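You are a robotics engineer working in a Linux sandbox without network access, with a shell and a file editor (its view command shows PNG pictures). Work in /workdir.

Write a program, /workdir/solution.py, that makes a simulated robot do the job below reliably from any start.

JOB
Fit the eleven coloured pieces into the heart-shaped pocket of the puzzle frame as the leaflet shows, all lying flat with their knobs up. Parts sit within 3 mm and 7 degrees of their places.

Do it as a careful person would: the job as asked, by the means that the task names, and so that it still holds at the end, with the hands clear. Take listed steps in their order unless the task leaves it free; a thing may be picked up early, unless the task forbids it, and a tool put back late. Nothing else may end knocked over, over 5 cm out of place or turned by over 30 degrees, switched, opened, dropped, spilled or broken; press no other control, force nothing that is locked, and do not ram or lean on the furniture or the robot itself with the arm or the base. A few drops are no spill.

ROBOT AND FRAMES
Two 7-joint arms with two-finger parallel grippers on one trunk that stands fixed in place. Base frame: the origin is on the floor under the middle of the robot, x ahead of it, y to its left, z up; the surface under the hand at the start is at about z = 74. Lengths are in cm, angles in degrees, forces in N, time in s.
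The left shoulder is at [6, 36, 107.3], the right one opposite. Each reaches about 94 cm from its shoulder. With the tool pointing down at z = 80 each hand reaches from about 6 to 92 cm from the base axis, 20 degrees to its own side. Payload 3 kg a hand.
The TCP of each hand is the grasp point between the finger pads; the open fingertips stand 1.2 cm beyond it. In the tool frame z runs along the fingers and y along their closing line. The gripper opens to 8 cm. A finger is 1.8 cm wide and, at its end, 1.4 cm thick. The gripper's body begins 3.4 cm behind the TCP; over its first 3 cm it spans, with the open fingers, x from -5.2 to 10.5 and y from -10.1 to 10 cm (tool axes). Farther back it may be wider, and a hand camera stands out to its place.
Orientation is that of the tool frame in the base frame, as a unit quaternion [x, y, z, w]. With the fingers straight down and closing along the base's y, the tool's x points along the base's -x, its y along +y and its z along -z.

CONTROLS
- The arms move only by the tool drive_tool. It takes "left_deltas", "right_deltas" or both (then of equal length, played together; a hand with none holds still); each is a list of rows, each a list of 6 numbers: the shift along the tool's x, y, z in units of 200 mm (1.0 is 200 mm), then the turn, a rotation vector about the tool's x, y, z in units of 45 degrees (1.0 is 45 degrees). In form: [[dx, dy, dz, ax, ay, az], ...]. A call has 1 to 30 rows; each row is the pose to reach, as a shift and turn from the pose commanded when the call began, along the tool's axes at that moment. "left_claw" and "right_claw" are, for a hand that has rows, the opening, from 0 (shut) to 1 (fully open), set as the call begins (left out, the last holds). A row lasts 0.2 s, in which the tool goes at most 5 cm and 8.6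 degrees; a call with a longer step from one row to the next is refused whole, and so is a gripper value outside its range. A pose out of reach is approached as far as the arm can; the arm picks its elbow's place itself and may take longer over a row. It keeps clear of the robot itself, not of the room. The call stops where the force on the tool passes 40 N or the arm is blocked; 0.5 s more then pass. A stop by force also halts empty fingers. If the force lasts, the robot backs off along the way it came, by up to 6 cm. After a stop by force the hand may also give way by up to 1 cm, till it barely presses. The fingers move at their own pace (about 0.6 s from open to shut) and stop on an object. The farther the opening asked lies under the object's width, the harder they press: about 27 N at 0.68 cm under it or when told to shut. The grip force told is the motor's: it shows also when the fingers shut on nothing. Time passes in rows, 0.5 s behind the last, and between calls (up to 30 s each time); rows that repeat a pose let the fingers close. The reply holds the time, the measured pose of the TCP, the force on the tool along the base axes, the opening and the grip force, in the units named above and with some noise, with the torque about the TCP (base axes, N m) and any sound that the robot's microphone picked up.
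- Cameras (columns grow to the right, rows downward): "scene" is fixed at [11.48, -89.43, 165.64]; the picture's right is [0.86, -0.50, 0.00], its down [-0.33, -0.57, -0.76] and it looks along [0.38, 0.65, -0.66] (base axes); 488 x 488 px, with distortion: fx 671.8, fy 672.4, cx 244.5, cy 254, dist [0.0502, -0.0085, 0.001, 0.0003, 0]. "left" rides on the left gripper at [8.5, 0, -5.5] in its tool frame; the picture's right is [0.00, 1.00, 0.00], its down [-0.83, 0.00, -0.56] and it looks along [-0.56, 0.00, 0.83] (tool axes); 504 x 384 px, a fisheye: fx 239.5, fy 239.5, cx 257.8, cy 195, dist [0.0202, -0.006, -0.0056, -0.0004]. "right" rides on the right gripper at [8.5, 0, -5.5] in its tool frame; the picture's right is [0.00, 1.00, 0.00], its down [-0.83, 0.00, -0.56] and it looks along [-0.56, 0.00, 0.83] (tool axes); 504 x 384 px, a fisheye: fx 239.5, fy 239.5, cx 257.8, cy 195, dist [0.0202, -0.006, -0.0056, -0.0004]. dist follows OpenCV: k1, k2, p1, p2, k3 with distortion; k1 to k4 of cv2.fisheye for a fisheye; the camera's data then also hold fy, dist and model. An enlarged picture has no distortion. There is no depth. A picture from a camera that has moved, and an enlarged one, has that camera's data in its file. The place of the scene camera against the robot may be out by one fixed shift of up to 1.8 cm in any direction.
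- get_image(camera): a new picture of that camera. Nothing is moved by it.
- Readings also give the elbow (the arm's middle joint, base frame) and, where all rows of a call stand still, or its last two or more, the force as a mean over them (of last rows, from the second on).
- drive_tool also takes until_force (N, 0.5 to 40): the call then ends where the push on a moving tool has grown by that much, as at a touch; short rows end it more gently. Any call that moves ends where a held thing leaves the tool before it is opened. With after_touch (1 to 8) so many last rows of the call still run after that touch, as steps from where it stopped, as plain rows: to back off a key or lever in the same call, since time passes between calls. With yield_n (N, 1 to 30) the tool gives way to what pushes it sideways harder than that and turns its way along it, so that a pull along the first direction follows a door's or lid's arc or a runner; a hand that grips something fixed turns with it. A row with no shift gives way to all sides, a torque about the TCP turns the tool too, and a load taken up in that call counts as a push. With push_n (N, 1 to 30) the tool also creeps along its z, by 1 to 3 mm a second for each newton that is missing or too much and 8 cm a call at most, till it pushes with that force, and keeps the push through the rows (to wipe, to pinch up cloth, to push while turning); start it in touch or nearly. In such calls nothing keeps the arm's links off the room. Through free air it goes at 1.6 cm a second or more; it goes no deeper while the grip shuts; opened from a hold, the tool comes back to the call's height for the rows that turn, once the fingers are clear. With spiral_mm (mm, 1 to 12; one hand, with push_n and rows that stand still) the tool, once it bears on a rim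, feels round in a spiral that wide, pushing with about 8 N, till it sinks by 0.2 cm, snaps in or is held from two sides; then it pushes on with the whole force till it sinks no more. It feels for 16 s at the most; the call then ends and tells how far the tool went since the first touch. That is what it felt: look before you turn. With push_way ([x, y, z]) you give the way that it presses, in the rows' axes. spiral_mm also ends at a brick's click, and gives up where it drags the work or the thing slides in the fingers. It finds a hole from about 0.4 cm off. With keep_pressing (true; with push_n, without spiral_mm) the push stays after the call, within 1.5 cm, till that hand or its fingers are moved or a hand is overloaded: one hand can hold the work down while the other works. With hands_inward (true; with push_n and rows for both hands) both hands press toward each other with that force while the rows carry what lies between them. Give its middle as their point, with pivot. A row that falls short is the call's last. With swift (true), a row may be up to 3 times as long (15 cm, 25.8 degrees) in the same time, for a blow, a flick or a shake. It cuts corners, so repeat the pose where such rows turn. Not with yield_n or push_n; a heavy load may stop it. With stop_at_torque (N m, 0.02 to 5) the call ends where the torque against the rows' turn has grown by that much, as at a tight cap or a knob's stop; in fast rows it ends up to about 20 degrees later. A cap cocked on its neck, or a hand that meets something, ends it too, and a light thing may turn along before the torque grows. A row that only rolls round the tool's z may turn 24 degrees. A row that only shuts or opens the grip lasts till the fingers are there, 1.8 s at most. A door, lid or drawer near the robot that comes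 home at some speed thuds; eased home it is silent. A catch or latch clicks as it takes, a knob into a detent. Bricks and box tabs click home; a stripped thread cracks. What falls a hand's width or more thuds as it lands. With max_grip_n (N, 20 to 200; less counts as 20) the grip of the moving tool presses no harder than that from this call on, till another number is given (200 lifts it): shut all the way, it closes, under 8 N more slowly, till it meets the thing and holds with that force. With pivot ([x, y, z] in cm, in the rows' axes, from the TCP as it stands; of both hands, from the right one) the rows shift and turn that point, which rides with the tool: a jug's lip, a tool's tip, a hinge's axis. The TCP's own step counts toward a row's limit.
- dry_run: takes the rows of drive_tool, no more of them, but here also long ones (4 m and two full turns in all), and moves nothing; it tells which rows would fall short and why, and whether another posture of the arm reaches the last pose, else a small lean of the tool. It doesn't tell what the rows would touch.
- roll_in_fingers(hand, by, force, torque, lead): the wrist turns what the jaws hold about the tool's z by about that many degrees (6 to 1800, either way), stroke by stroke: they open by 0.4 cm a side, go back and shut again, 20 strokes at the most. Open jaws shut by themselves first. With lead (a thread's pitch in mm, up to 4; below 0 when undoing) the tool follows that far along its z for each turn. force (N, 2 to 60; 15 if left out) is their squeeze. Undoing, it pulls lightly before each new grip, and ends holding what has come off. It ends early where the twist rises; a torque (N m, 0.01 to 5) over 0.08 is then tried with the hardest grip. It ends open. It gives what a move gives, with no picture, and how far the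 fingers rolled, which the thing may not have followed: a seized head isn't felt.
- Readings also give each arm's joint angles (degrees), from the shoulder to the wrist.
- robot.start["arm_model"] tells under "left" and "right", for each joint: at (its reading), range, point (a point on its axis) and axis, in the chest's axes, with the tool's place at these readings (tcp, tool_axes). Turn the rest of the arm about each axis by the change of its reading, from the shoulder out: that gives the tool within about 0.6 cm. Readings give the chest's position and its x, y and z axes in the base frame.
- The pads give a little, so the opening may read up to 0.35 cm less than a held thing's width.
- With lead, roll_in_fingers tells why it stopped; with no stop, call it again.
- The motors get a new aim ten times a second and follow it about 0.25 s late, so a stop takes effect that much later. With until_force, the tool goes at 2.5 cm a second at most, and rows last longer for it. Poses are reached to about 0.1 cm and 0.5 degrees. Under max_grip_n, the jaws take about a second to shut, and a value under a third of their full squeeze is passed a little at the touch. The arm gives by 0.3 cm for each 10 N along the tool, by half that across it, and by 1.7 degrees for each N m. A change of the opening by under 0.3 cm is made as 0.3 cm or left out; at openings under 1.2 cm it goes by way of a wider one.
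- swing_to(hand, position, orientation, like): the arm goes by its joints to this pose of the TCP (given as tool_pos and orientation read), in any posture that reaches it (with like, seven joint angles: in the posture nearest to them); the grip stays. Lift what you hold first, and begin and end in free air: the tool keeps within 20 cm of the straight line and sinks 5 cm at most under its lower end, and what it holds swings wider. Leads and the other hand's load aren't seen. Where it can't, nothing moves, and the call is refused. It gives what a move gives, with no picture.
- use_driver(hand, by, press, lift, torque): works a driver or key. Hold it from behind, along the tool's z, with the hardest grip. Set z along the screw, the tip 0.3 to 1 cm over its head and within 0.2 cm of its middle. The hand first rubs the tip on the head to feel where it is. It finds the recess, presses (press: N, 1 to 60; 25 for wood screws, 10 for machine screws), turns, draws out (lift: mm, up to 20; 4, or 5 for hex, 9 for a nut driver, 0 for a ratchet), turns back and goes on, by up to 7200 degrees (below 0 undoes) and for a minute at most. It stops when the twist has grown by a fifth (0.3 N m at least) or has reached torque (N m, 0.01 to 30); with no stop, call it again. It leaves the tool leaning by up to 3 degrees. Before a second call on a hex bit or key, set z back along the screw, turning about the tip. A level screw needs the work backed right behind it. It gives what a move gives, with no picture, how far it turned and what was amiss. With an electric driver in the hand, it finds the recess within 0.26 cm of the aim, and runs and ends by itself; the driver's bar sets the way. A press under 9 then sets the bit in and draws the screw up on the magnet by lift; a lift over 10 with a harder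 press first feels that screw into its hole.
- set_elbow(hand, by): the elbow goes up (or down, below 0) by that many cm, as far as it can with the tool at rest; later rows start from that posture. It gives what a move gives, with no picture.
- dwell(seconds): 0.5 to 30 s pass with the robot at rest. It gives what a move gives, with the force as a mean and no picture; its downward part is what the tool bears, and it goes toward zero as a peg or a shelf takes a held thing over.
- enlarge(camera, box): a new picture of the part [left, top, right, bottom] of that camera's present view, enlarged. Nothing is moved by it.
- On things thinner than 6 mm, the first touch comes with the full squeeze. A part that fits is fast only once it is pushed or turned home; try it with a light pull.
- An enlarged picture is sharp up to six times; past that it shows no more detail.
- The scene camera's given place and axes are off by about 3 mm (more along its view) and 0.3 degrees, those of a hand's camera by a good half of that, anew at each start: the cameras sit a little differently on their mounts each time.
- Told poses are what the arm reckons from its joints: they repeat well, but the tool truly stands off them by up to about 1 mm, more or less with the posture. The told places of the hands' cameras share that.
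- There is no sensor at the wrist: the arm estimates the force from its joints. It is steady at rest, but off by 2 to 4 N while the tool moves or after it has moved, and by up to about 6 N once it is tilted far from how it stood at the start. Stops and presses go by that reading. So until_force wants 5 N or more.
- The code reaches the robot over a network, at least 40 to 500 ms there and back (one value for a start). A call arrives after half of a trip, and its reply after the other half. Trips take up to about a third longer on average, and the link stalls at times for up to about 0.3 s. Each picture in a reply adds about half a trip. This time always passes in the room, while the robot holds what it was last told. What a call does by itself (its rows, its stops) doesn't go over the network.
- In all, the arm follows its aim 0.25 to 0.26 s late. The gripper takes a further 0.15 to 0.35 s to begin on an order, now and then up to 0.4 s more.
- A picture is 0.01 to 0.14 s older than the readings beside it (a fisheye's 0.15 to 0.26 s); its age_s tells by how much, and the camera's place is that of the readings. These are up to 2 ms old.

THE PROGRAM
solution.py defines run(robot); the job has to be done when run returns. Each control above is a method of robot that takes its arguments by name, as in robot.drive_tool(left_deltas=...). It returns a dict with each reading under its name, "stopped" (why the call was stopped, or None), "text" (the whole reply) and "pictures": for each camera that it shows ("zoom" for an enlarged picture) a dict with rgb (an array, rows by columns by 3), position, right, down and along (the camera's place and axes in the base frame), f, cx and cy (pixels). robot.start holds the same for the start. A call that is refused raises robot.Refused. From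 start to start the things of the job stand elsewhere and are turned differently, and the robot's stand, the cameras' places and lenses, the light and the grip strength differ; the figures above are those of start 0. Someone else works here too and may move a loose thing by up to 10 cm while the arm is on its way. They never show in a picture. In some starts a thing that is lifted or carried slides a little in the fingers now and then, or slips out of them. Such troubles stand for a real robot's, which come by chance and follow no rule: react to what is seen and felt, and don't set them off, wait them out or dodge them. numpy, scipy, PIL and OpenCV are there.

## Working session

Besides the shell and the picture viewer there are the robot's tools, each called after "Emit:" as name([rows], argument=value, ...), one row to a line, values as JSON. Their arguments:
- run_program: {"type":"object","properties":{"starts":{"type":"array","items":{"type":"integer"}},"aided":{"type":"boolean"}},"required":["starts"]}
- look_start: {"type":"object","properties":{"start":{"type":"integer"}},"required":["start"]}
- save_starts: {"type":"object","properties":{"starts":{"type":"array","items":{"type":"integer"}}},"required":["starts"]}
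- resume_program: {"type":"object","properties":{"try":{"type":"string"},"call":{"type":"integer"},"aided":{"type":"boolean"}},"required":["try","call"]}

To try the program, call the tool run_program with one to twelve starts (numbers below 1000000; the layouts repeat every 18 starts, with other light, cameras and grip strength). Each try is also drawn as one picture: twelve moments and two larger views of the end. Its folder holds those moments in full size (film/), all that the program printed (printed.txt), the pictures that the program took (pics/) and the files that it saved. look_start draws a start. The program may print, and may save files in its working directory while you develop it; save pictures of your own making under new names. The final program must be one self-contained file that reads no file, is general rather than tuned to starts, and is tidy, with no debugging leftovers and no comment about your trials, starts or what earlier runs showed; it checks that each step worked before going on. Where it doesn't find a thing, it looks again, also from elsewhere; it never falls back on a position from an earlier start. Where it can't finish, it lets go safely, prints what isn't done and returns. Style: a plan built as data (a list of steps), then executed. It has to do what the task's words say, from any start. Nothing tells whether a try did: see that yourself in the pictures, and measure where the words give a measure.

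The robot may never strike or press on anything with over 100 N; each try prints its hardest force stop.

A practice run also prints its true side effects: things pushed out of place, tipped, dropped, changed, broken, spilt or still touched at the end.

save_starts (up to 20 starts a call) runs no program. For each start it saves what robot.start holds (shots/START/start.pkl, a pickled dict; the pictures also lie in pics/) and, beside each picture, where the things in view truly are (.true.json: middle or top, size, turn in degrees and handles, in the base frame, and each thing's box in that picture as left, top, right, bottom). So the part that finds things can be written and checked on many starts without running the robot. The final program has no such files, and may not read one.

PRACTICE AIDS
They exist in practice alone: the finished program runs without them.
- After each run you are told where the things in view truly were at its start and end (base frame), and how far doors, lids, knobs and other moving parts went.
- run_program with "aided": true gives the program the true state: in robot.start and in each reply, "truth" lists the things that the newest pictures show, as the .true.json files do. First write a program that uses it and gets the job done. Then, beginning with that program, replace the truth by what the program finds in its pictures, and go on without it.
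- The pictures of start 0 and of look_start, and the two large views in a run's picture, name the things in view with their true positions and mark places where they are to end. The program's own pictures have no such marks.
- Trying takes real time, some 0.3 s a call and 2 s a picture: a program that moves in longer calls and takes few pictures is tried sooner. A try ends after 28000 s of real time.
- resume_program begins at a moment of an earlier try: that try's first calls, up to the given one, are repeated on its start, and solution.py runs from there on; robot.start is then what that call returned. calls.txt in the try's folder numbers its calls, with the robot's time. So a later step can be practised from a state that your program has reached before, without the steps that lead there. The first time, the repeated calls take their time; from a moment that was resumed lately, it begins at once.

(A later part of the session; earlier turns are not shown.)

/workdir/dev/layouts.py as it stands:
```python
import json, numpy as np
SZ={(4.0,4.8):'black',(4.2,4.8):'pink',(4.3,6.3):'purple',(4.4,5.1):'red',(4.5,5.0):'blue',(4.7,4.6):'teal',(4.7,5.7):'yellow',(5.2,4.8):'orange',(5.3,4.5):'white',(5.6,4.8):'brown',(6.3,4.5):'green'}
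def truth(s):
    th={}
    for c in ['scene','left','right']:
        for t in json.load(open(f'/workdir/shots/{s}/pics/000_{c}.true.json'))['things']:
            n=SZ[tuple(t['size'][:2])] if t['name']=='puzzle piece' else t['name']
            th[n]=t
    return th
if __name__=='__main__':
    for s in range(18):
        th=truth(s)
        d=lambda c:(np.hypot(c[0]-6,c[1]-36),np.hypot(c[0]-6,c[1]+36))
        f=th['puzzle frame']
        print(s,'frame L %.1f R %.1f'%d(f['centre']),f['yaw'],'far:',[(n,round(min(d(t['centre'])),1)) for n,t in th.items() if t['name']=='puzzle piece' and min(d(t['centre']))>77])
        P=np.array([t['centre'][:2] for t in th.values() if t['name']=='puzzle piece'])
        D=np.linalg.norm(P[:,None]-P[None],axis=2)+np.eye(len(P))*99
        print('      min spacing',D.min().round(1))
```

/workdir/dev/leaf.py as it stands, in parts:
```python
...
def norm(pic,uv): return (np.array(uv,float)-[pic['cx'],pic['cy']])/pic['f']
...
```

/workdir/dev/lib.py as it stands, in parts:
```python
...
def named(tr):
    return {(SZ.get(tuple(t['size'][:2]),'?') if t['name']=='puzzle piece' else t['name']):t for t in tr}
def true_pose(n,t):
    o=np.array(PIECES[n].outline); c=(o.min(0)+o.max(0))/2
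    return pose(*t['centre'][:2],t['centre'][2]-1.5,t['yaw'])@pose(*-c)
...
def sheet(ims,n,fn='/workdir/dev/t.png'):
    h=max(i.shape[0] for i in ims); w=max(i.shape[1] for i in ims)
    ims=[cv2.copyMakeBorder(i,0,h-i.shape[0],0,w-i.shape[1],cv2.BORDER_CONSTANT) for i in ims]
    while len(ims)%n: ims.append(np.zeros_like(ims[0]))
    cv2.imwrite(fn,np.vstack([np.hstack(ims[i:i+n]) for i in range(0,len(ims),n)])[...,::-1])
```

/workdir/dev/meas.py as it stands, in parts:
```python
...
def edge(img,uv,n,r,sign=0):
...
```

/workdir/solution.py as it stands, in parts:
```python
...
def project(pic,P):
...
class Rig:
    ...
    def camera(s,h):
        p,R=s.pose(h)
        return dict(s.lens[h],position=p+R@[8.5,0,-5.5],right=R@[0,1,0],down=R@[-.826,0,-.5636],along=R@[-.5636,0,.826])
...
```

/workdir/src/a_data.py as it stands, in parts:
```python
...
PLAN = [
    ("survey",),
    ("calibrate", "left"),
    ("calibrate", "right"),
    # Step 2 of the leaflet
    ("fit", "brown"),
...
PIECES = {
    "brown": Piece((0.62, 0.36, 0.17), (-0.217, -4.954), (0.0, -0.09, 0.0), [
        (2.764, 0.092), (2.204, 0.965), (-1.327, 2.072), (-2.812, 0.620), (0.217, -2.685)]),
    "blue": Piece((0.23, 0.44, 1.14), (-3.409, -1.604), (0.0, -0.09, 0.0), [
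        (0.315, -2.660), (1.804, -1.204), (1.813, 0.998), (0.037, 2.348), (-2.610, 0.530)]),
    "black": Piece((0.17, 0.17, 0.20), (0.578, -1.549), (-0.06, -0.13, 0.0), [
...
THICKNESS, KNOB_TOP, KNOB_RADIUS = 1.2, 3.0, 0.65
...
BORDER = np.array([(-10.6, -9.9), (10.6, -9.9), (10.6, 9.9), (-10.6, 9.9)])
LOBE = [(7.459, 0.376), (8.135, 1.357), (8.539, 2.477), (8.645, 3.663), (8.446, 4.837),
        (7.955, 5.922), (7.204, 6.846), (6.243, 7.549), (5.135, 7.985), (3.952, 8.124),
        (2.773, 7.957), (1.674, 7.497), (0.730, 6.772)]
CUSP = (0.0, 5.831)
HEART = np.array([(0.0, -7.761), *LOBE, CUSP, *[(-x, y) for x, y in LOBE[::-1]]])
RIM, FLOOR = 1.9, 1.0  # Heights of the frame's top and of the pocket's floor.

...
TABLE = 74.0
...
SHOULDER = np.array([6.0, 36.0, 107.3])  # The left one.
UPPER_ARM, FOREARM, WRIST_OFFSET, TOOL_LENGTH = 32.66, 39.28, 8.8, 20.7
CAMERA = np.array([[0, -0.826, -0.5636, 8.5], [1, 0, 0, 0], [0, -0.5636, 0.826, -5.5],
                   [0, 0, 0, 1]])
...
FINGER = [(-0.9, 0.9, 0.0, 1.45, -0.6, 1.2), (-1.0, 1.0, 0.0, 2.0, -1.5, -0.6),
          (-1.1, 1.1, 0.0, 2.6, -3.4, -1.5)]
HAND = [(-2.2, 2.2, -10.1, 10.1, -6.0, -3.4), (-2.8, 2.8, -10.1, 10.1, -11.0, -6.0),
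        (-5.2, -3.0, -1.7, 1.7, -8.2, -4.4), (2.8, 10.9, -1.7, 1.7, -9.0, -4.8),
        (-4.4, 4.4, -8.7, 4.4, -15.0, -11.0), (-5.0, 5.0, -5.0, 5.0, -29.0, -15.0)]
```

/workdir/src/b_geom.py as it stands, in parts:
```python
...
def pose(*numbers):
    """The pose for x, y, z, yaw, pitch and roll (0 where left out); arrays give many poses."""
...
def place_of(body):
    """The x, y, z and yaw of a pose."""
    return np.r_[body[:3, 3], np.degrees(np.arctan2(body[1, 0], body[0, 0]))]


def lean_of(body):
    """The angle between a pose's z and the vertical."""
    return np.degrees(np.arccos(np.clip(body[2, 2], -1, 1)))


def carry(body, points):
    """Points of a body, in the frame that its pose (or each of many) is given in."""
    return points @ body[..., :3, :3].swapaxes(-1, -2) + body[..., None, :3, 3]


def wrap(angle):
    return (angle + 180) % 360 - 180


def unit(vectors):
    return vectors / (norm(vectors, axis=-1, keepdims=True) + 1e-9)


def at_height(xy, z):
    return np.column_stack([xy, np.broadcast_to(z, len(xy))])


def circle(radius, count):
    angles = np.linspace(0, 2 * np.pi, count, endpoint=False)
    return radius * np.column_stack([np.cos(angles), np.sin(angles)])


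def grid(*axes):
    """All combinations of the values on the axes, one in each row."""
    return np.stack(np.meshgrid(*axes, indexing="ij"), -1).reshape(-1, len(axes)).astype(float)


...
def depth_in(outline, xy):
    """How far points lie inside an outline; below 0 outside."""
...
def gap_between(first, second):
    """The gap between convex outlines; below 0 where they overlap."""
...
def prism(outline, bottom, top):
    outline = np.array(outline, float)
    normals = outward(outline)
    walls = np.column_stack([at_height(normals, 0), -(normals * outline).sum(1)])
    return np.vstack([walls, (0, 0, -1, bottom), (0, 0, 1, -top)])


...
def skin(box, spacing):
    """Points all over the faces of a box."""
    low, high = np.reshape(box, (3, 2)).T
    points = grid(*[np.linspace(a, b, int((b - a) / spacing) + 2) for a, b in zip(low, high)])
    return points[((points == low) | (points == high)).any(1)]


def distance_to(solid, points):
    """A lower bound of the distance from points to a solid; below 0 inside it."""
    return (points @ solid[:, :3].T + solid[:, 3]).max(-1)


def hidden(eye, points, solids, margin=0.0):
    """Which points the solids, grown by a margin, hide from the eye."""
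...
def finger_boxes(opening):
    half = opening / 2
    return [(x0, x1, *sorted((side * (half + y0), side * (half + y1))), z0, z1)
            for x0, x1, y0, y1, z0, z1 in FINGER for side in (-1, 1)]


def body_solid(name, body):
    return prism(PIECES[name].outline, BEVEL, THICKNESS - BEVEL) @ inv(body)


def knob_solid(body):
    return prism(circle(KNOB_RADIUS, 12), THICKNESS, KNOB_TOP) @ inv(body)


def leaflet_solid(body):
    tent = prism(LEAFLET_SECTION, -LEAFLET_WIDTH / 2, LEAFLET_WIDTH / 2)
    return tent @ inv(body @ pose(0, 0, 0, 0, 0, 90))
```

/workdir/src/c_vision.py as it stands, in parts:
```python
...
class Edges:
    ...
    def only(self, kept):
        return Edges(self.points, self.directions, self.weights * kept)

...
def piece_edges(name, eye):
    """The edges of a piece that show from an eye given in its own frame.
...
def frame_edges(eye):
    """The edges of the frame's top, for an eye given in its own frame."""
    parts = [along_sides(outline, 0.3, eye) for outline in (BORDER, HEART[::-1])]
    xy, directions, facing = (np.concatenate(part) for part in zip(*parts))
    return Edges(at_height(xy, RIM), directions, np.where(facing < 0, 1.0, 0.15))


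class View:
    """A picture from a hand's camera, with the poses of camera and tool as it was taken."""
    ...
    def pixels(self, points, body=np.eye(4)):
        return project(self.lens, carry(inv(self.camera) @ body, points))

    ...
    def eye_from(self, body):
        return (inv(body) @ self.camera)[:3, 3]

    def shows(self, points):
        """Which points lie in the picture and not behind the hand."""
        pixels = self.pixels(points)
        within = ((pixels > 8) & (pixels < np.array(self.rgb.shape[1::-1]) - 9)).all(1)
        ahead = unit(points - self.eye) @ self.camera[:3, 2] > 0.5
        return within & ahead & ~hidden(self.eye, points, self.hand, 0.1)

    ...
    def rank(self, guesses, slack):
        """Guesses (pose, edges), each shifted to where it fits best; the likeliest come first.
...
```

View /workdir/dev/t.png

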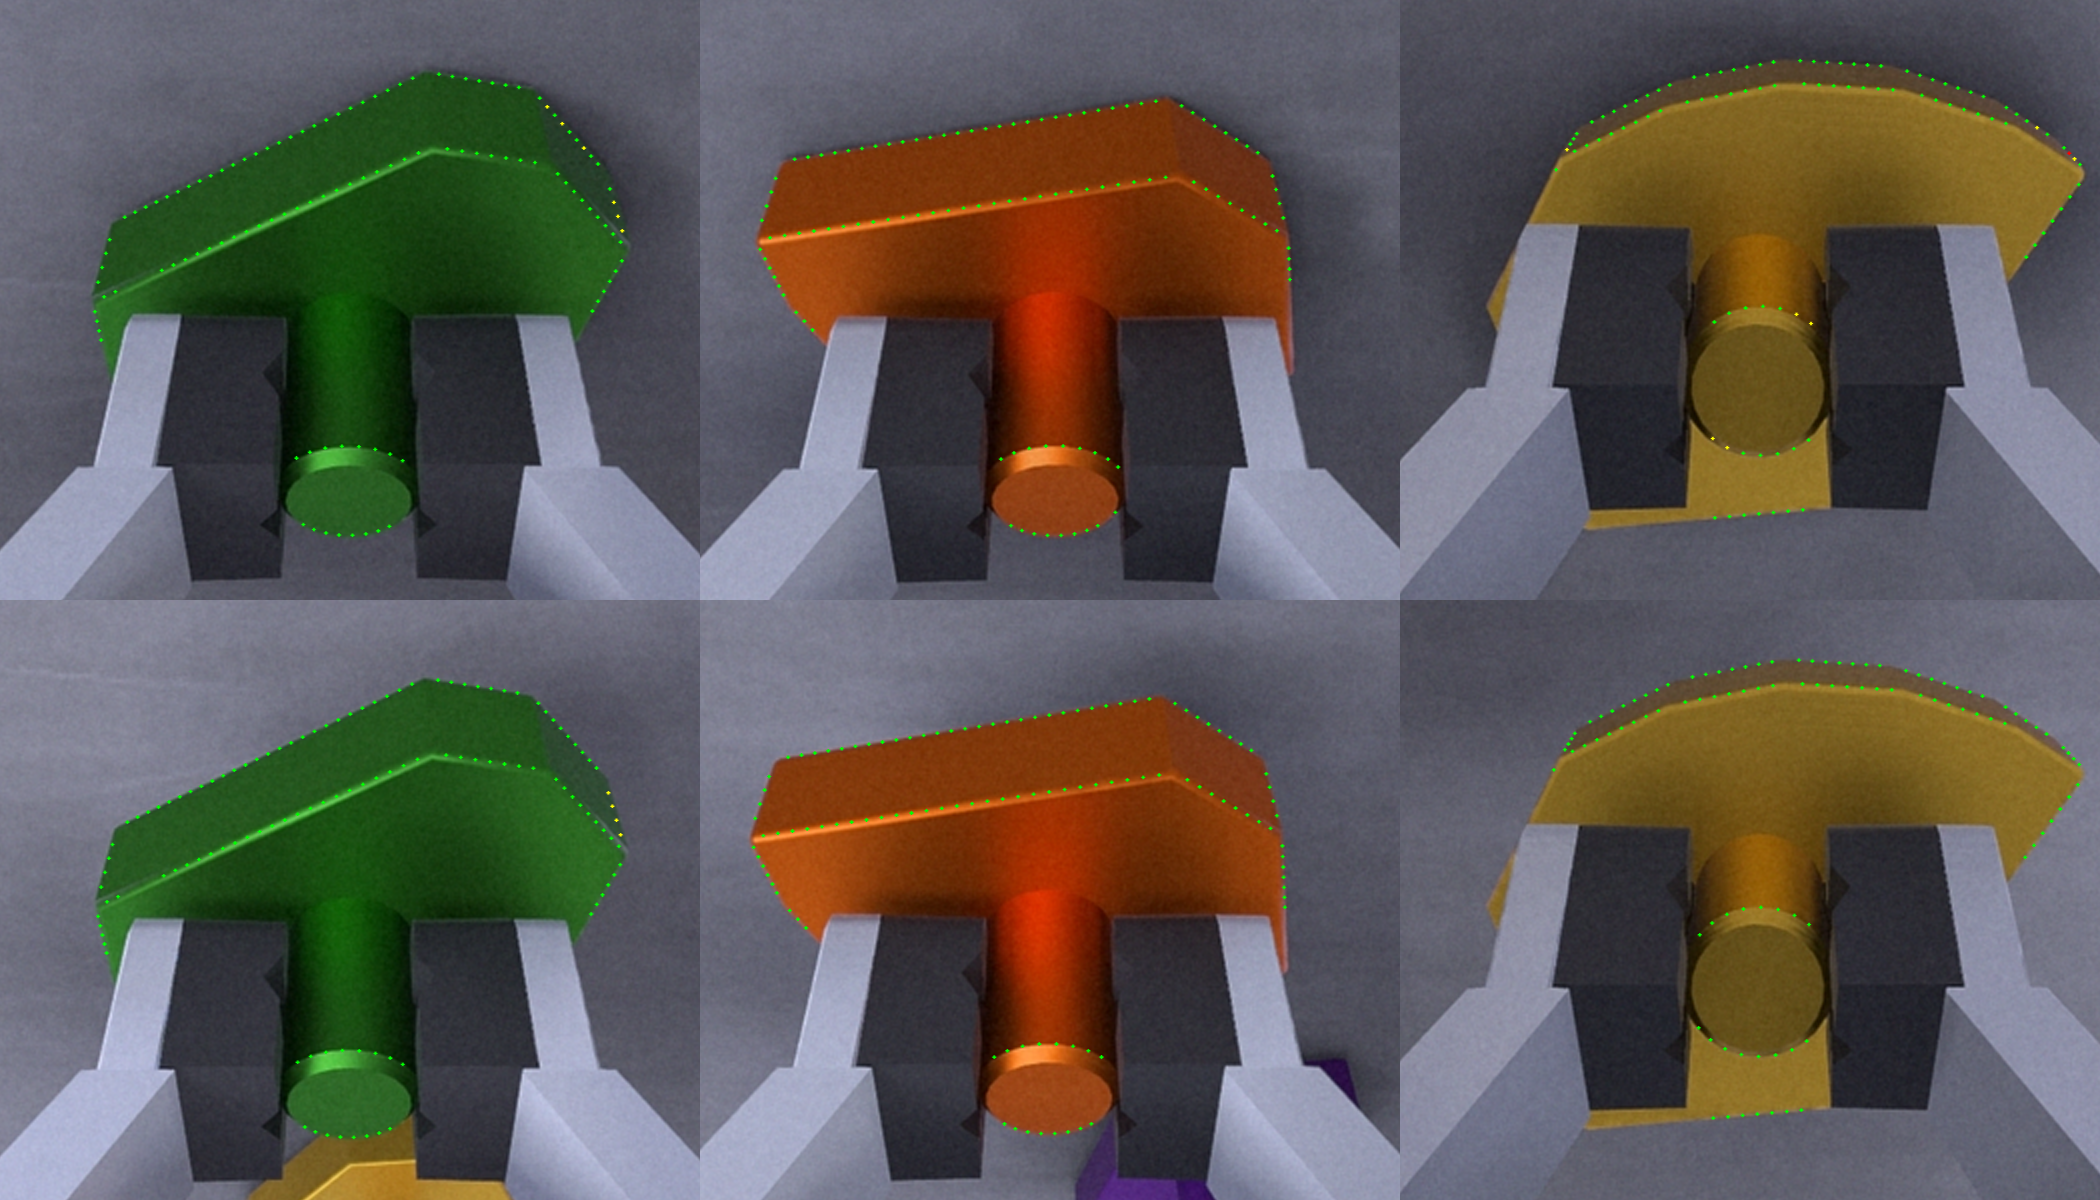

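```bash
cd /workdir/src && cat > d_survey.py <<'EOF'


# --------------------------------------------------------------------- The table from above

CELL = 0.25
MAP_X, MAP_Y = np.arange(24, 112, CELL), np.arange(-72, 72, CELL)


def table_map(views, z, screens=()):
    """The level z from above, in multiples of the table's colour (1 where no view shows it)."""
    points = at_height(grid(MAP_X, MAP_Y), z)
    shades, nearest = np.ones(points.shape, np.float32), np.full(len(points), np.inf)
    for view in views:
        seen = view.shows(points) & ~hidden(view.eye, points, screens, 0.5)
        distance = np.where(seen, norm(points - view.eye, axis=1), np.inf)
        colours = view.colours(view.pixels(points))
        colours /= np.median(colours[distance <= np.percentile(distance[seen], 60)], axis=0)
        shades[distance < nearest] = colours[distance < nearest]
        nearest = np.minimum(nearest, distance)
    return shades.reshape(len(MAP_X), len(MAP_Y), 3)


def best_match(feature, pattern, radius, yaws):
    """Score, x, y and yaw at which a pattern fits a map of values from 0 to 1 best.

    pattern(xy) gives the points that should read 1 and those that should read 0.
    """
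    span = np.arange(-radius, radius + CELL / 2, CELL)
    padded = np.pad(feature.astype(np.float32), len(span) // 2)
    high, low = pattern(grid(span, span))
    upright = (high / high.sum() - low / low.sum()).reshape(len(span), -1).astype(np.float32)
    found = []
    for yaw in yaws:
        turn = cv2.getRotationMatrix2D((len(span) // 2,) * 2, float(yaw), 1)
        template = cv2.warpAffine(upright, turn, upright.shape)
        _, score, _, (j, i) = cv2.minMaxLoc(cv2.matchTemplate(padded, template, cv2.TM_CCORR))
        found.append((score, MAP_X[i], MAP_Y[j], yaw))
    return max(found)


def spot_frame(views, table):
    """The frame's rough pose, by its pale top round the pocket; None if it doesn't show."""
    def pattern(xy):
        border, pocket = depth_in(BORDER, xy), depth_in(HEART, xy)
        return (border > 0) & (pocket < 0), (np.abs(border + 1) < 1) | (np.abs(pocket - 1.5) < 1.5)

    pale = ((table_map(views, table + RIM).min(2) - 1.05) / 0.25).clip(0, 1)
    score, x, y, yaw = best_match(pale, pattern, 17, range(-180, 180, 3))
    return pose(x, y, table, yaw) if score > 0.45 else None


def spot_leaflet(views, table):
    """The leaflet's pose, by the warm white along its foot; None if it doesn't show."""
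    def pattern(xy):
        x, y = xy[:, 0], np.abs(xy[:, 1]) - LEAFLET_WIDTH / 2
        foot = (x > 0) & (x < 1.5)
        return foot & (y < 0), (x > -1.5) & (x < 0) & (y < 0) | foot & (y > 0) & (y < 4)

    shades = table_map(views, table)
    paper = ((shades.min(2) - 1) / 0.2).clip(0, 1) * (shades[..., 0] > shades[..., 2])
    score, x, y, yaw = best_match(paper, pattern, 26, range(-30, 31))
    return pose(x, y, table, yaw) if score > 0.3 else None


def spot_pieces(views, table, screens):
    """For each piece the middles of the patches of its colour, the likeliest first."""
    shades = np.log(table_map(views, table + THICKNESS, screens) + 0.15)
    known = np.log(np.array([piece.colour for piece in PIECES.values()] + [(1, 1, 1)]) + 0.15)
    change = shades[:, :, None] - known.astype(np.float32)
    unlike = change.var(3) / 0.01 + change.mean(3) ** 2 / 0.06
    spots = {}
    for index, name in enumerate(PIECES):
        mask = ((unlike.argmin(2) == index) & (unlike[..., index] < 12)).astype(np.uint8)
        mask = cv2.morphologyEx(mask, cv2.MORPH_CLOSE, np.ones((3, 3)))
        mask = cv2.morphologyEx(mask, cv2.MORPH_OPEN, np.ones((7, 7)))
        count, labels, stats, middles = cv2.connectedComponentsWithStats(mask)
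        patches = []
        for label in range(1, count):
            area = stats[label, cv2.CC_STAT_AREA] * CELL ** 2
            doubt = np.median(unlike[labels == label, index]) + (np.log(area / 17) / 0.4) ** 2
            if 4 < area < 60:
                patches.append((doubt, *(middles[label, ::-1] * CELL + (MAP_X[0], MAP_Y[0]))))
        spots[name] = [np.array(patch[1:]) for patch in sorted(patches)]
    return spots
EOF
cd ../dev; cat > v2.py <<'EOF'
exec(open('lib.py').read())
ims=[]
for f in sorted(glob.glob('../runs/009*/log.pkl')+glob.glob('../runs/010*/log.pkl')):
    L=pickle.load(open(f,'rb')); T={}; t0=time.time()
    for e in L: T.update(named(e['read']['truth']))
    V=[View(e['pic'],np.eye(4),8) for e in L if e['tag']=='survey']
    F=spot_frame(V,74); Lf=spot_leaflet(V,74); S=spot_pieces(V,74,[leaflet_solid(Lf)])
    t=T['leaflet']
    print(f[8:20],'F',place_of(F)-[*T['puzzle frame']['centre'][:2],74,T['puzzle frame']['yaw']],'L',(inv(pose(*t['centre'][:2],74,t['yaw']+90))@Lf)[:2,3],place_of(Lf)[3]-t['yaw']-90,[(n[:3],len(S[n]),round(float(norm(S[n][0]-true_pose(n,T[n])[:2,3])),1) if S[n] else None) for n in S if len(S[n])!=1 or norm(S[n][0]-true_pose(n,T[n])[:2,3])>.8],round(time.time()-t0,1))
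    ims.append((table_map(V,74)*110).clip(0,255).astype(np.uint8)[::-1,::-1])
sheet(ims[:6],3)
EOF
python3 v2.py
```

```text
009_start23/ F [ 0.35 -0.15  0.    1.  ] L [-9.111 -0.541] 1.0 [('bla', 2, 0.3), ('whi', 5, 0.3), ('yel', 1, 1.3)] 3.3
009_start24/ F [-0.1  0.1  0.   0. ] L [-9.183 -0.78 ] 0.0 [('whi', 5, 0.2)] 3.3
009_start25/ F [-0.15  0.05  0.    1.  ] L [-9.476  8.357] 1.0 [('bla', 3, 0.3), ('whi', 10, 36.5), ('gre', 2, 0.0), ('pur', 2, 0.5)] 3.2
009_start27/ F [ 0.2  -0.05  0.   -1.  ] L [-9.3 -0.1] 0.0 [('bla', 2, 0.5), ('whi', 3, 0.4)] 3.2
009_start28/ F [-0.35 -0.4   0.   -1.  ] L [-9.198 -0.67 ] -1.0 [('whi', 5, 0.6)] 3.2
009_start29/ F [-0.05  0.    0.    0.  ] L [-9.204 -0.139] 1.0 [('bla', 2, 0.4), ('whi', 7, 0.2)] 3.1
009_start31/ F [-0.05  0.05  0.    1.  ] L [-9.319  0.765] 0.0 [('whi', 10, 0.2), ('yel', 1, 1.3)] 3.2
009_start34/ F [ 0.1   0.15  0.   -1.  ] L [-9.251 -0.406] 0.0 [('bla', 2, 0.6), ('whi', 5, 0.2), ('red', 1, 1.0)] 3.1
010_start6/l F [-0.1  -0.15  0.    0.  ] L [-9.178 -0.63 ] 0.0 [('whi', 4, 0.3), ('yel', 1, 1.1)] 3.3
```

View /workdir/dev/t.png

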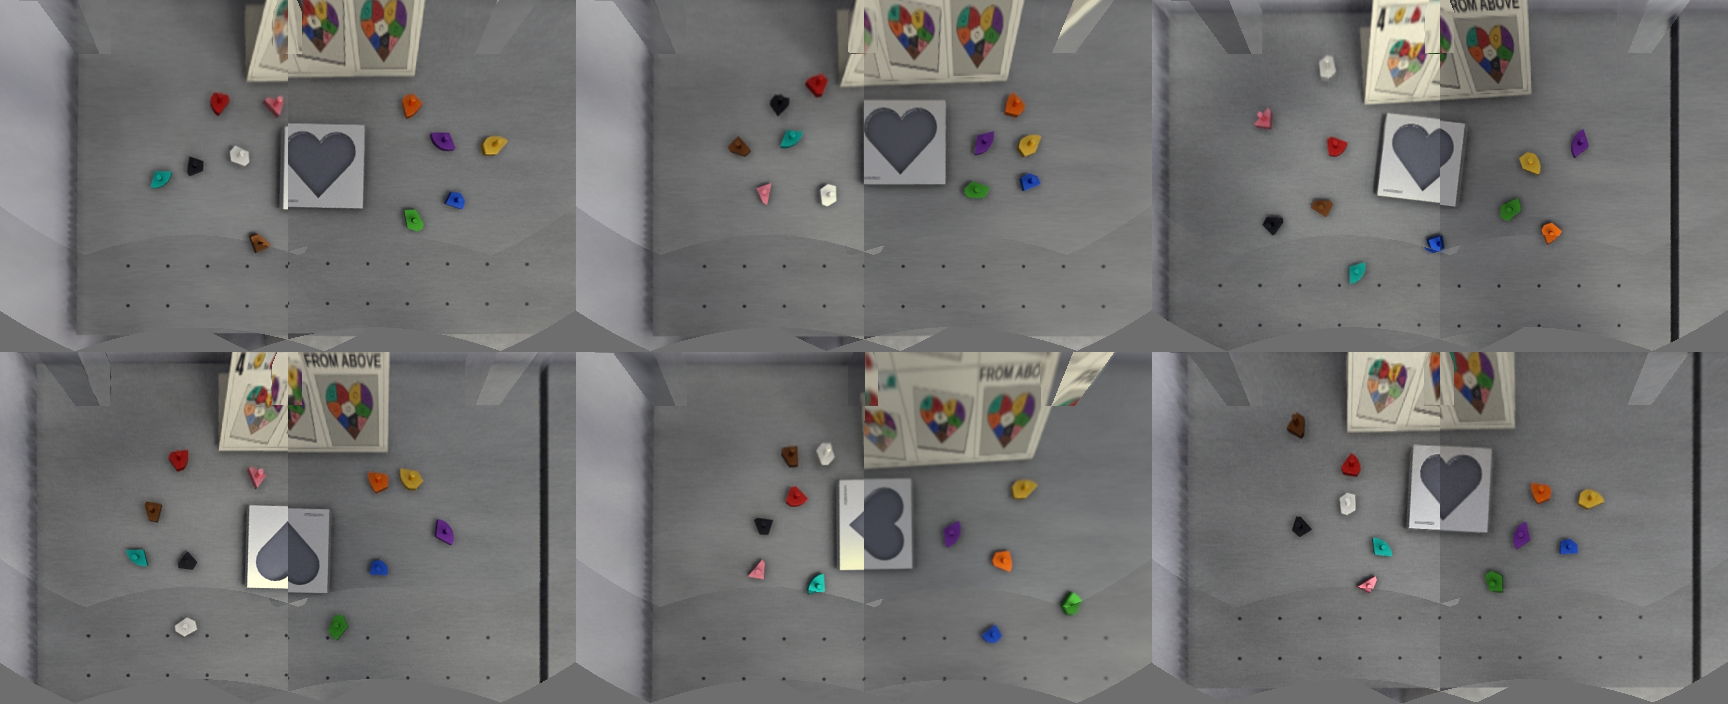

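```bash
cd /workdir/dev; cat > v3.py <<'EOF'
exec(open('lib.py').read())
L=pickle.load(open('../runs/009_start25/log.pkl','rb'))
V=[View(e['pic'],np.eye(4),8) for e in L if e['tag']=='survey']
sh=table_map(V,74)
paper = ((sh.min(2) - 1) / 0.2).clip(0, 1) * (sh[..., 0] > sh[..., 2])
a=(np.dstack([paper]*3)*255).astype(np.uint8)[::-1,::-1][:200,150:450]; b=(sh*110).clip(0,255).astype(np.uint8)[::-1,::-1][:200,150:450]
ims=[cv2.resize(i,None,fx=2.5,fy=2.5) for i in (a,b)]
def boxes(v,w):
    im=cv2.resize(v.rgb.astype(np.uint8),None,fx=1.5,fy=1.5)
    for bx in finger_boxes(w)+HAND[:1]:
        for p in v.pixels(skin(bx,.25),v.tool)*1.5: cv2.circle(im,(int(p[0]),int(p[1])),0,(255,0,0),-1)
    return im
ims.append(boxes(V[1],8)[200:])
e=pickle.load(open('../runs/008_start1/log.pkl','rb'))[6]
ims.append(boxes(View(e['pic'],np.eye(4),3.2),3.2)[380:])
sheet(ims,2)
EOF
python3 v3.py
```

```text
(no output)
```

View /workdir/dev/t.png

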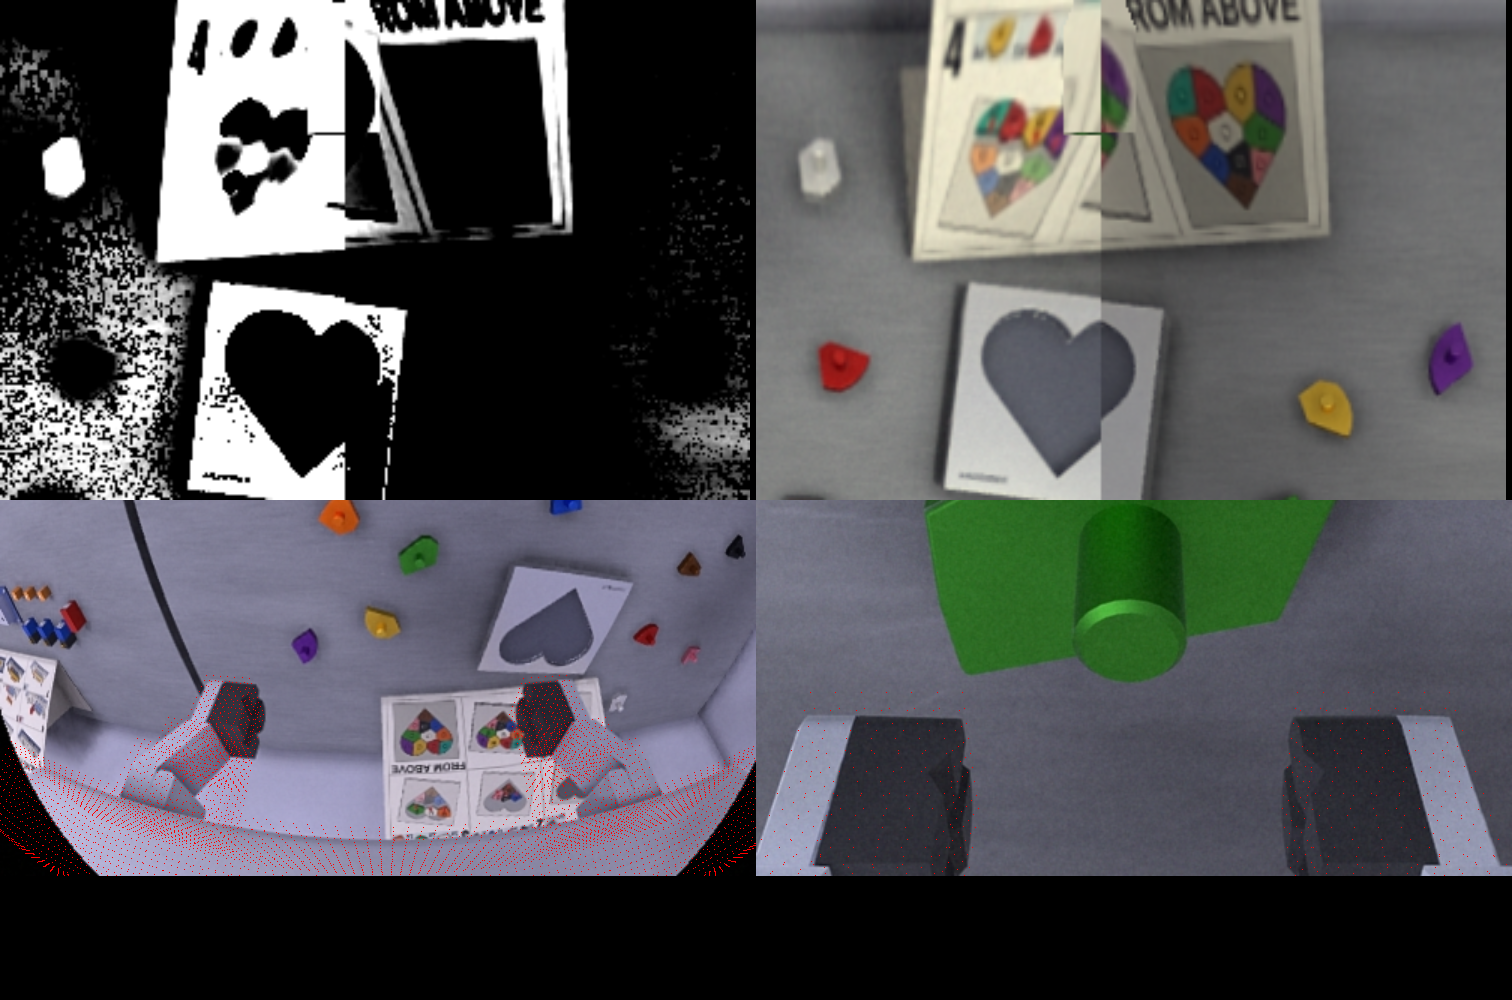

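```bash
cd /workdir/src && python3 - <<'EOF'
s=open('d_survey.py').read()
s=s.replace("""    paper = ((shades.min(2) - 1) / 0.2).clip(0, 1) * (shades[..., 0] > shades[..., 2])
""","""    warmth = shades[..., 0] / (shades[..., 2] + 1e-3)
    paper = ((warmth - 1.02) / 0.1).clip(0, 1) * (shades[..., 2] > 0.6)
""")
open('d_survey.py','w').write(s)
s=open('a_data.py').read()
s=s.replace("""(-1.1, 1.1, 0.0, 2.6, -3.4, -1.5)]""","""(-1.1, 1.1, 0.5, 2.8, -2.3, -1.5), (-1.3, 1.3, 1.0, 3.9, -3.4, -2.3)]""")
open('a_data.py','w').write(s)
EOF
cd ../dev; sed -i 's/\[leaflet_solid(Lf)\]/[leaflet_solid(Lf),prism(BORDER,0,RIM)@inv(F)]/' v2.py; python3 v2.py; python3 -c "
from layouts import *
for s in range(18):
    T=truth(s); print(s,T['puzzle frame']['centre'][:2],T['puzzle frame']['yaw'],len(T),T.get('leaflet',{}).get('centre'),T.get('leaflet',{}).get('yaw'))
"
```

```text
009_start23/ F [ 0.35 -0.15  0.    1.  ] L [-9.356 -0.287] 1.0 [('bla', 2, 0.3), ('whi', 3, 0.3), ('yel', 1, 1.3)] 4.0
009_start24/ F [-0.1  0.1  0.   0. ] L [-9.665 -0.263] 0.0 [('whi', 3, 0.2)] 4.0
009_start25/ F [-0.15  0.05  0.    1.  ] L [-9.421 -0.157] 1.0 [('bla', 3, 0.3), ('whi', 9, 0.3)] 4.0
009_start27/ F [ 0.2  -0.05  0.   -1.  ] L [-9.55 -0.1 ] 0.0 [('bla', 2, 0.5), ('whi', 3, 0.4)] 4.1
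009_start28/ F [-0.35 -0.4   0.   -1.  ] L [-9.46  -0.906] 0.0 [('whi', 3, 0.6)] 4.1
009_start29/ F [-0.05  0.    0.    0.  ] L [-9.454 -0.135] 1.0 [('bla', 2, 0.4), ('whi', 5, 0.2)] 4.2
009_start31/ F [-0.05  0.05  0.    1.  ] L [-9.611  0.289] 0.0 [('whi', 10, 0.2), ('yel', 1, 1.3)] 4.4
009_start34/ F [ 0.1   0.15  0.   -1.  ] L [-9.465  0.111] 0.0 [('bla', 2, 0.6), ('whi', 3, 0.2), ('red', 1, 1.0)] 4.3
010_start6/l F [-0.1  -0.15  0.    0.  ] L [-9.419 -0.372] 1.0 [('whi', 4, 0.3), ('yel', 1, 1.1)] 4.3
0 [64.6, 5.7] -95.0 12 None None
1 [66.7, -0.3] -91.0 13 [93.5, 0.7, 87.3] -89.0
2 [72.9, -2.6] -73.0 12 None None
3 [65.6, 5.1] -94.0 13 [94.7, 4.1, 87.3] -93.0
4 [69.5, -8.8] -74.0 12 None None
5 [69.4, -8.6] -91.0 12 None None
6 [75.6, -10.1] -90.0 12 None None
7 [71.4, 4.3] -97.0 12 None None
8 [69.7, 2.0] -104.0 13 [97.2, -2.4, 87.3] -91.0
9 [62.3, -0.3] 88.0 12 None None
10 [68.6, -2.6] -179.0 13 [93.4, -20.1, 87.3] -87.0
11 [76.8, -2.5] -93.0 12 None None
12 [68.2, -6.5] -90.0 12 None None
13 [75.3, 6.2] -88.0 12 None None
14 [69.3, -12.0] -77.0 12 None None
15 [69.4, -11.4] -73.0 13 [96.1, -6.3, 87.3] -86.0
16 [63.9, -10.9] -92.0 13 [94.7, -11.2, 87.3] -86.0
17 [64.4, -7.2] -81.0 12 None None
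```

```bash
cd /workdir/src && cat > e_arm.py <<'EOF'


# ------------------------------------------------------------------------------------- Arms

class Mishap(Exception):
    """Something went otherwise than planned; the step may be tried again."""


def tool_pose(aims):
    x, y, z, yaw, tilt = np.moveaxis(aims, -1, 0)
    return pose(x, y, z, yaw, 180 + tilt)


def in_rows(start, aims):
    """Aims as rows of drive_tool, for a tool that is commanded to the pose start."""
    moves = inv(start) @ tool_pose(aims)
    turns = Rotation.from_matrix(moves[:, :3, :3]).as_rotvec(degrees=True)
    return np.hstack([moves[:, :3, 3] / 20, turns / 45]).tolist()


def between(waypoints, step, turn=8.0):
    """Aims along waypoints, at most a step and a turn apart, easing in and out."""
    legs = np.diff(waypoints, axis=0)
    sizes = np.maximum(norm(legs[:, :3], axis=1) / step, norm(legs[:, 3:], axis=1) / turn)
    marks = np.r_[0, np.cumsum(sizes + 1e-6)]
    count = int(marks[-1]) + 3
    speeds = np.minimum(3, np.minimum(np.arange(1, count + 1), np.arange(count, 0, -1)))
    times = np.cumsum(speeds) / speeds.sum() * marks[-1]
    return np.column_stack([np.interp(times, marks, values) for values in np.transpose(waypoints)])


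class Arm:
    """One arm with its gripper and camera."""

    def __init__(self, robot, name):
        self.robot, self.name = robot, name
        self.side = 1 if name == "left" else -1
        self.shoulder = SHOULDER * (1, self.side, 1)
        self.lens = robot.start["pictures"][name]
        self.mount_error = np.eye(4)
        self.reading = robot.start
        self.command = self.tool

    @property
    def tool(self):
        """The measured pose of the tool."""
        tool = pose(*self.reading[self.name + "_tool_pos"])
        tool[:3, :3] = Rotation.from_quat(self.reading[self.name + "_orientation"]).as_matrix()
        return tool

    @property
    def opening(self):
        return self.reading[self.name + "_grip_width"]

    @property
    def aim(self):
        return self.aim_for(self.command)

    def aim_for(self, tools):
        """The aims for tool poses, with the yaw that the last joint can take."""
        x, y, z = np.moveaxis(tools[..., :3, 3], -1, 0)
        middle = np.degrees(np.arctan2(y - self.shoulder[1], x - self.shoulder[0])) - 45 * self.side
        yaw = np.degrees(np.arctan2(-tools[..., 0, 1], tools[..., 1, 1]))
        tilt = np.degrees(np.arctan2(tools[..., 2, 0], -tools[..., 2, 2]))
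        return np.stack([x, y, z, middle + wrap(yaw - middle), tilt], -1)

    def strain(self, tools):
        """How near to its limits the arm is at tool poses: 0 is at ease, inf out of reach."""
        across, sideways, fingers, place = np.moveaxis(tools[..., :3, :], -1, 0)
        flange = place - TOOL_LENGTH * fingers - self.shoulder
        out = unit(flange - fingers * (flange * fingers).sum(-1, keepdims=True))
        wrist = flange - WRIST_OFFSET * out
        span = norm(wrist, axis=-1)
        corner = (span ** 2 + FOREARM ** 2 - UPPER_ARM ** 2) / (2 * span * FOREARM)
        slope = np.arccos(corner.clip(-1, 1)) - np.arcsin(wrist[..., 2] / span) + np.radians(12)
        forearm = unit(wrist * (1, 1, 0)) * np.cos(slope)[..., None]
        forearm[..., 2] = -np.sin(slope)
        bend = np.degrees(np.arctan2((forearm * out).sum(-1), (forearm * fingers).sum(-1)))
        skew = np.degrees(np.arcsin((forearm * np.cross(fingers, out)).sum(-1)))
        roll = np.degrees(np.arctan2(-(out * sideways).sum(-1), -(out * across).sum(-1)))
        twist = np.abs(wrap(self.side * roll + 45)) + np.abs(skew)
        cost = (((span - 64).clip(0) / 4) ** 2 + ((twist - 110).clip(0) / 30) ** 2
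                + ((20 + np.abs(skew) - bend).clip(0) / 20) ** 2)
        able = ((span > 26) & (span < 71.6) & (twist < 154) & (bend > -22) & (bend < 150)
                & (self.side * place[..., 1] > -20))
        return np.where(able, cost, np.inf)

    def could_reach(self, waypoints):
        """Whether the robot itself finds that the tool can pass through these aims."""
        aims = [self.aim]
        for waypoint in waypoints:
            count = int(abs(waypoint[3] - aims[-1][3]) / 60) + 1
            aims.extend(np.linspace(aims[-1], waypoint, count + 1)[1:])
        rows = in_rows(self.command, np.array(aims[1:]))
        try:
            reply = self.robot.dry_run(**{self.name + "_deltas": rows})
        except self.robot.Refused:
            return False
        return not any("would fall short" in key for key in reply)

    def follow(self, aims, opening=None, **options):
        """Drive through aims, one for each row; a stop on the way is a mishap."""
        if opening is not None:
            options[self.name + "_claw"] = opening / 8
        for first in range(0, len(aims), 30):
            part = np.array(aims[first:first + 30])
            options[self.name + "_deltas"] = in_rows(self.command, part)
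            self.reading = self.robot.drive_tool(**options)
            self.command = tool_pose(part[-1])
            if self.reading["stopped"] or norm((self.command - self.tool)[:3, 3]) > 1.0:
                self.command = self.tool
                raise Mishap(f"the {self.name} hand stopped short ({self.reading['stopped']})")

    def move(self, *waypoints, step=4.5, **options):
        aims = between([self.aim, *waypoints], step)
        self.follow([*aims, aims[-1]], **options)

    def set_fingers(self, opening):
        self.follow([self.aim], opening)

    def photograph(self):
        picture = self.robot.get_image(camera=self.name)["pictures"][self.name]
        return View(picture, self.mount_error, self.opening)

    def zoom(self, middle, radius):
        """An enlarged view of a level disc."""
        disc = middle + at_height(circle(radius, 24), 0)
        pixels = project(self.lens, carry(inv(self.tool @ CAMERA @ self.mount_error), disc))
        size = np.array(self.lens["rgb"].shape[1::-1])
        half = np.clip(np.ptp(pixels, axis=0).max() / 2, 24, size.min() / 2 - 20)
        centre = np.clip((pixels.min(0) + pixels.max(0)) / 2, half, size - half)
        box = [int(value) for value in (*(centre - half), *(centre + half))]
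        picture = self.robot.enlarge(camera=self.name, box=box)["pictures"]["zoom"]
        return View(picture, self.mount_error, self.opening)
EOF
cat > f_world.py <<'EOF'


# ------------------------------------------------------------------------- What stands where

CRUISE = 8.6  # The tool's height over the table at which a held piece clears all knobs.
WIDE, NARROW = 3.2, 2.2  # Openings for taking a knob and for letting go among other knobs.
HAND_SKIN = np.vstack([skin(box, 1.3) for box in HAND])
PLAY = 0.03  # The gap between the visible edges of two things that touch.


def knob_grasps():
    """Tool poses that take a knob with the fingertips just over the piece, in its frame."""
    yaw, tilt = grid(range(0, 360, 5), [0, 8, 15, 22, 29, 35, 40, 45]).T
    sine, cosine = np.sin(np.radians(tilt)), np.cos(np.radians(tilt))
    height = THICKNESS + 0.25 + 1.2 * cosine + 0.9 * sine
    return pose(0, 0, 0, yaw) @ pose(0.6 * sine, 0, height, 0, 180 + tilt)


GRASPS = knob_grasps()


def home_of(name):
    """A piece's pose in the frame, as the leaflet shows it."""
    return pose(*PIECES[name].home, FLOOR)


def outline_of(name, body):
    return carry(body, at_height(np.array(PIECES[name].outline), 0))[..., :2]


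class World:
    """What is known of the things on the table, and what is measured of them in views."""

    def __init__(self):
        self.table = TABLE
        self.frame = self.leaflet = None
        self.loose = {}  # Poses in the base frame.
        self.seated = {}  # Poses in the puzzle frame.
        self.sides = (-np.inf, np.inf)  # The hands keep between these values of y.

    def pieces(self, but=None):
        seated = {name: self.frame @ body for name, body in self.seated.items()}
        return {name: body for name, body in {**self.loose, **seated}.items() if name != but}

    def frame_solid(self):
        return prism(BORDER, 0, RIM) @ inv(self.frame)

    def leeway(self, tools, opening, name=None, over_frame=False):
        """How far the hand, at each of these poses, is from all things but the named piece."""
        fingers = [skin(box, 0.6) for box in finger_boxes(opening)]
        points = carry(tools, np.vstack([HAND_SKIN, *fingers]))
        gaps = np.minimum(points[..., 1] - self.sides[0], self.sides[1] - points[..., 1])
        gaps = np.minimum(gaps, points[..., 2] - self.table)
        if self.leaflet is not None:
            gaps = np.minimum(gaps, distance_to(leaflet_solid(self.leaflet), points) - 0.7)
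        low = points[..., 2] < self.table + 6
        if low.any():
            solids = [knob_solid(body) for body in self.pieces(but=name).values()]
            solids += [] if over_frame else [self.frame_solid()]
            gaps[low] = np.min([gaps[low], *(distance_to(s, points[low]) for s in solids)], axis=0)
        return gaps.min(-1)

    def cost(self, arm, tools, opening, name, over_frame=False):
        """How awkward tool poses at a piece's knob are; inf where they won't do."""
        costs = arm.strain(tools) + np.abs(arm.aim_for(tools)[:, 4]) / 10
        costs[np.abs(tools[:, 2, 1]) > 0.07] = np.inf
        able = np.isfinite(costs)
        if able.any():
            leeway = self.leeway(tools[able], opening, name, over_frame)
            costs[able] += np.where(leeway > 0.2, 5 * (1.2 - leeway).clip(0) ** 2, np.inf)
        return costs

    def route(self, arm, start, goal):
        """Waypoints at a safe height from one aim to another, or None if there are none."""
        ends = np.array([start, goal])
        ends[:, 2] = ends[:, 2].clip(self.table + CRUISE)
        reach = ends[:, :2] - arm.shoulder[:2]
        for limit in (100, 72, 62):
            inner = ends.copy()
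            inner[:, :2] -= unit(reach) * (norm(reach, axis=1, keepdims=True) - limit).clip(0)
            inner[:, 4] = np.where((inner != ends).any(1) & (limit < 70), 0, inner[:, 4])
            waypoints = [ends[0], *inner, ends[1]]
            tools = tool_pose(between(waypoints, 3.0))
            strains, leeway = arm.strain(tools), self.leeway(tools, WIDE)
            if (np.isfinite(strains[3:]).all() and strains[3:].max() <= max(strains[[0, -1]]) + 1.5
                    and leeway.min() > min(2.0, leeway[0] - 0.1, leeway[-1] - 0.1)):
                return waypoints
        return None

    def free_spots(self, name):
        """Places on the table with room for a piece, nearest to the robot's middle first."""
        spots = at_height(grid(np.arange(40, 86, 2.5), np.arange(-40, 41, 2.5)), self.table)
        room = np.minimum(distance_to(self.frame_solid(), spots) - 6.5,
                          distance_to(leaflet_solid(self.leaflet), spots) - 9)
        for body in self.pieces(but=name).values():
            room = np.minimum(room, norm(spots - body[:3, 3], axis=1) - 8.5)
        spots = spots[room > 0]
        return spots[np.argsort(norm(spots[:, :2] - (48, 0), axis=1))]

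    def ways_in(self, name):
        """Where to lower a piece into the pocket and where to slide it then, in the frame."""
        shifts = np.arange(-0.26, 0.27, 0.02)
        moves = grid(shifts, shifts, np.arange(-2, 2.1, 0.5))
        bodies = home_of(name) @ pose(*moves[:, :2].T, 0, moves[:, 2])
        outlines = outline_of(name, bodies)
        room = np.minimum(depth_in(HEART, outlines).min(1), gap_between(outlines, NOTCH))
        for other, body in self.seated.items():
            room = np.minimum(room, gap_between(outlines, outline_of(other, body)))
        room -= PLAY
        detour = norm((moves - PIECES[name].snug) * (1, 1, 0.05), axis=1)
        entry = np.argmax(room.clip(None, 0.16) - 0.05 * detour)
        seat = np.argmin(detour + 10 * (-room).clip(0))
        return bodies[entry], bodies[seat], room[entry]

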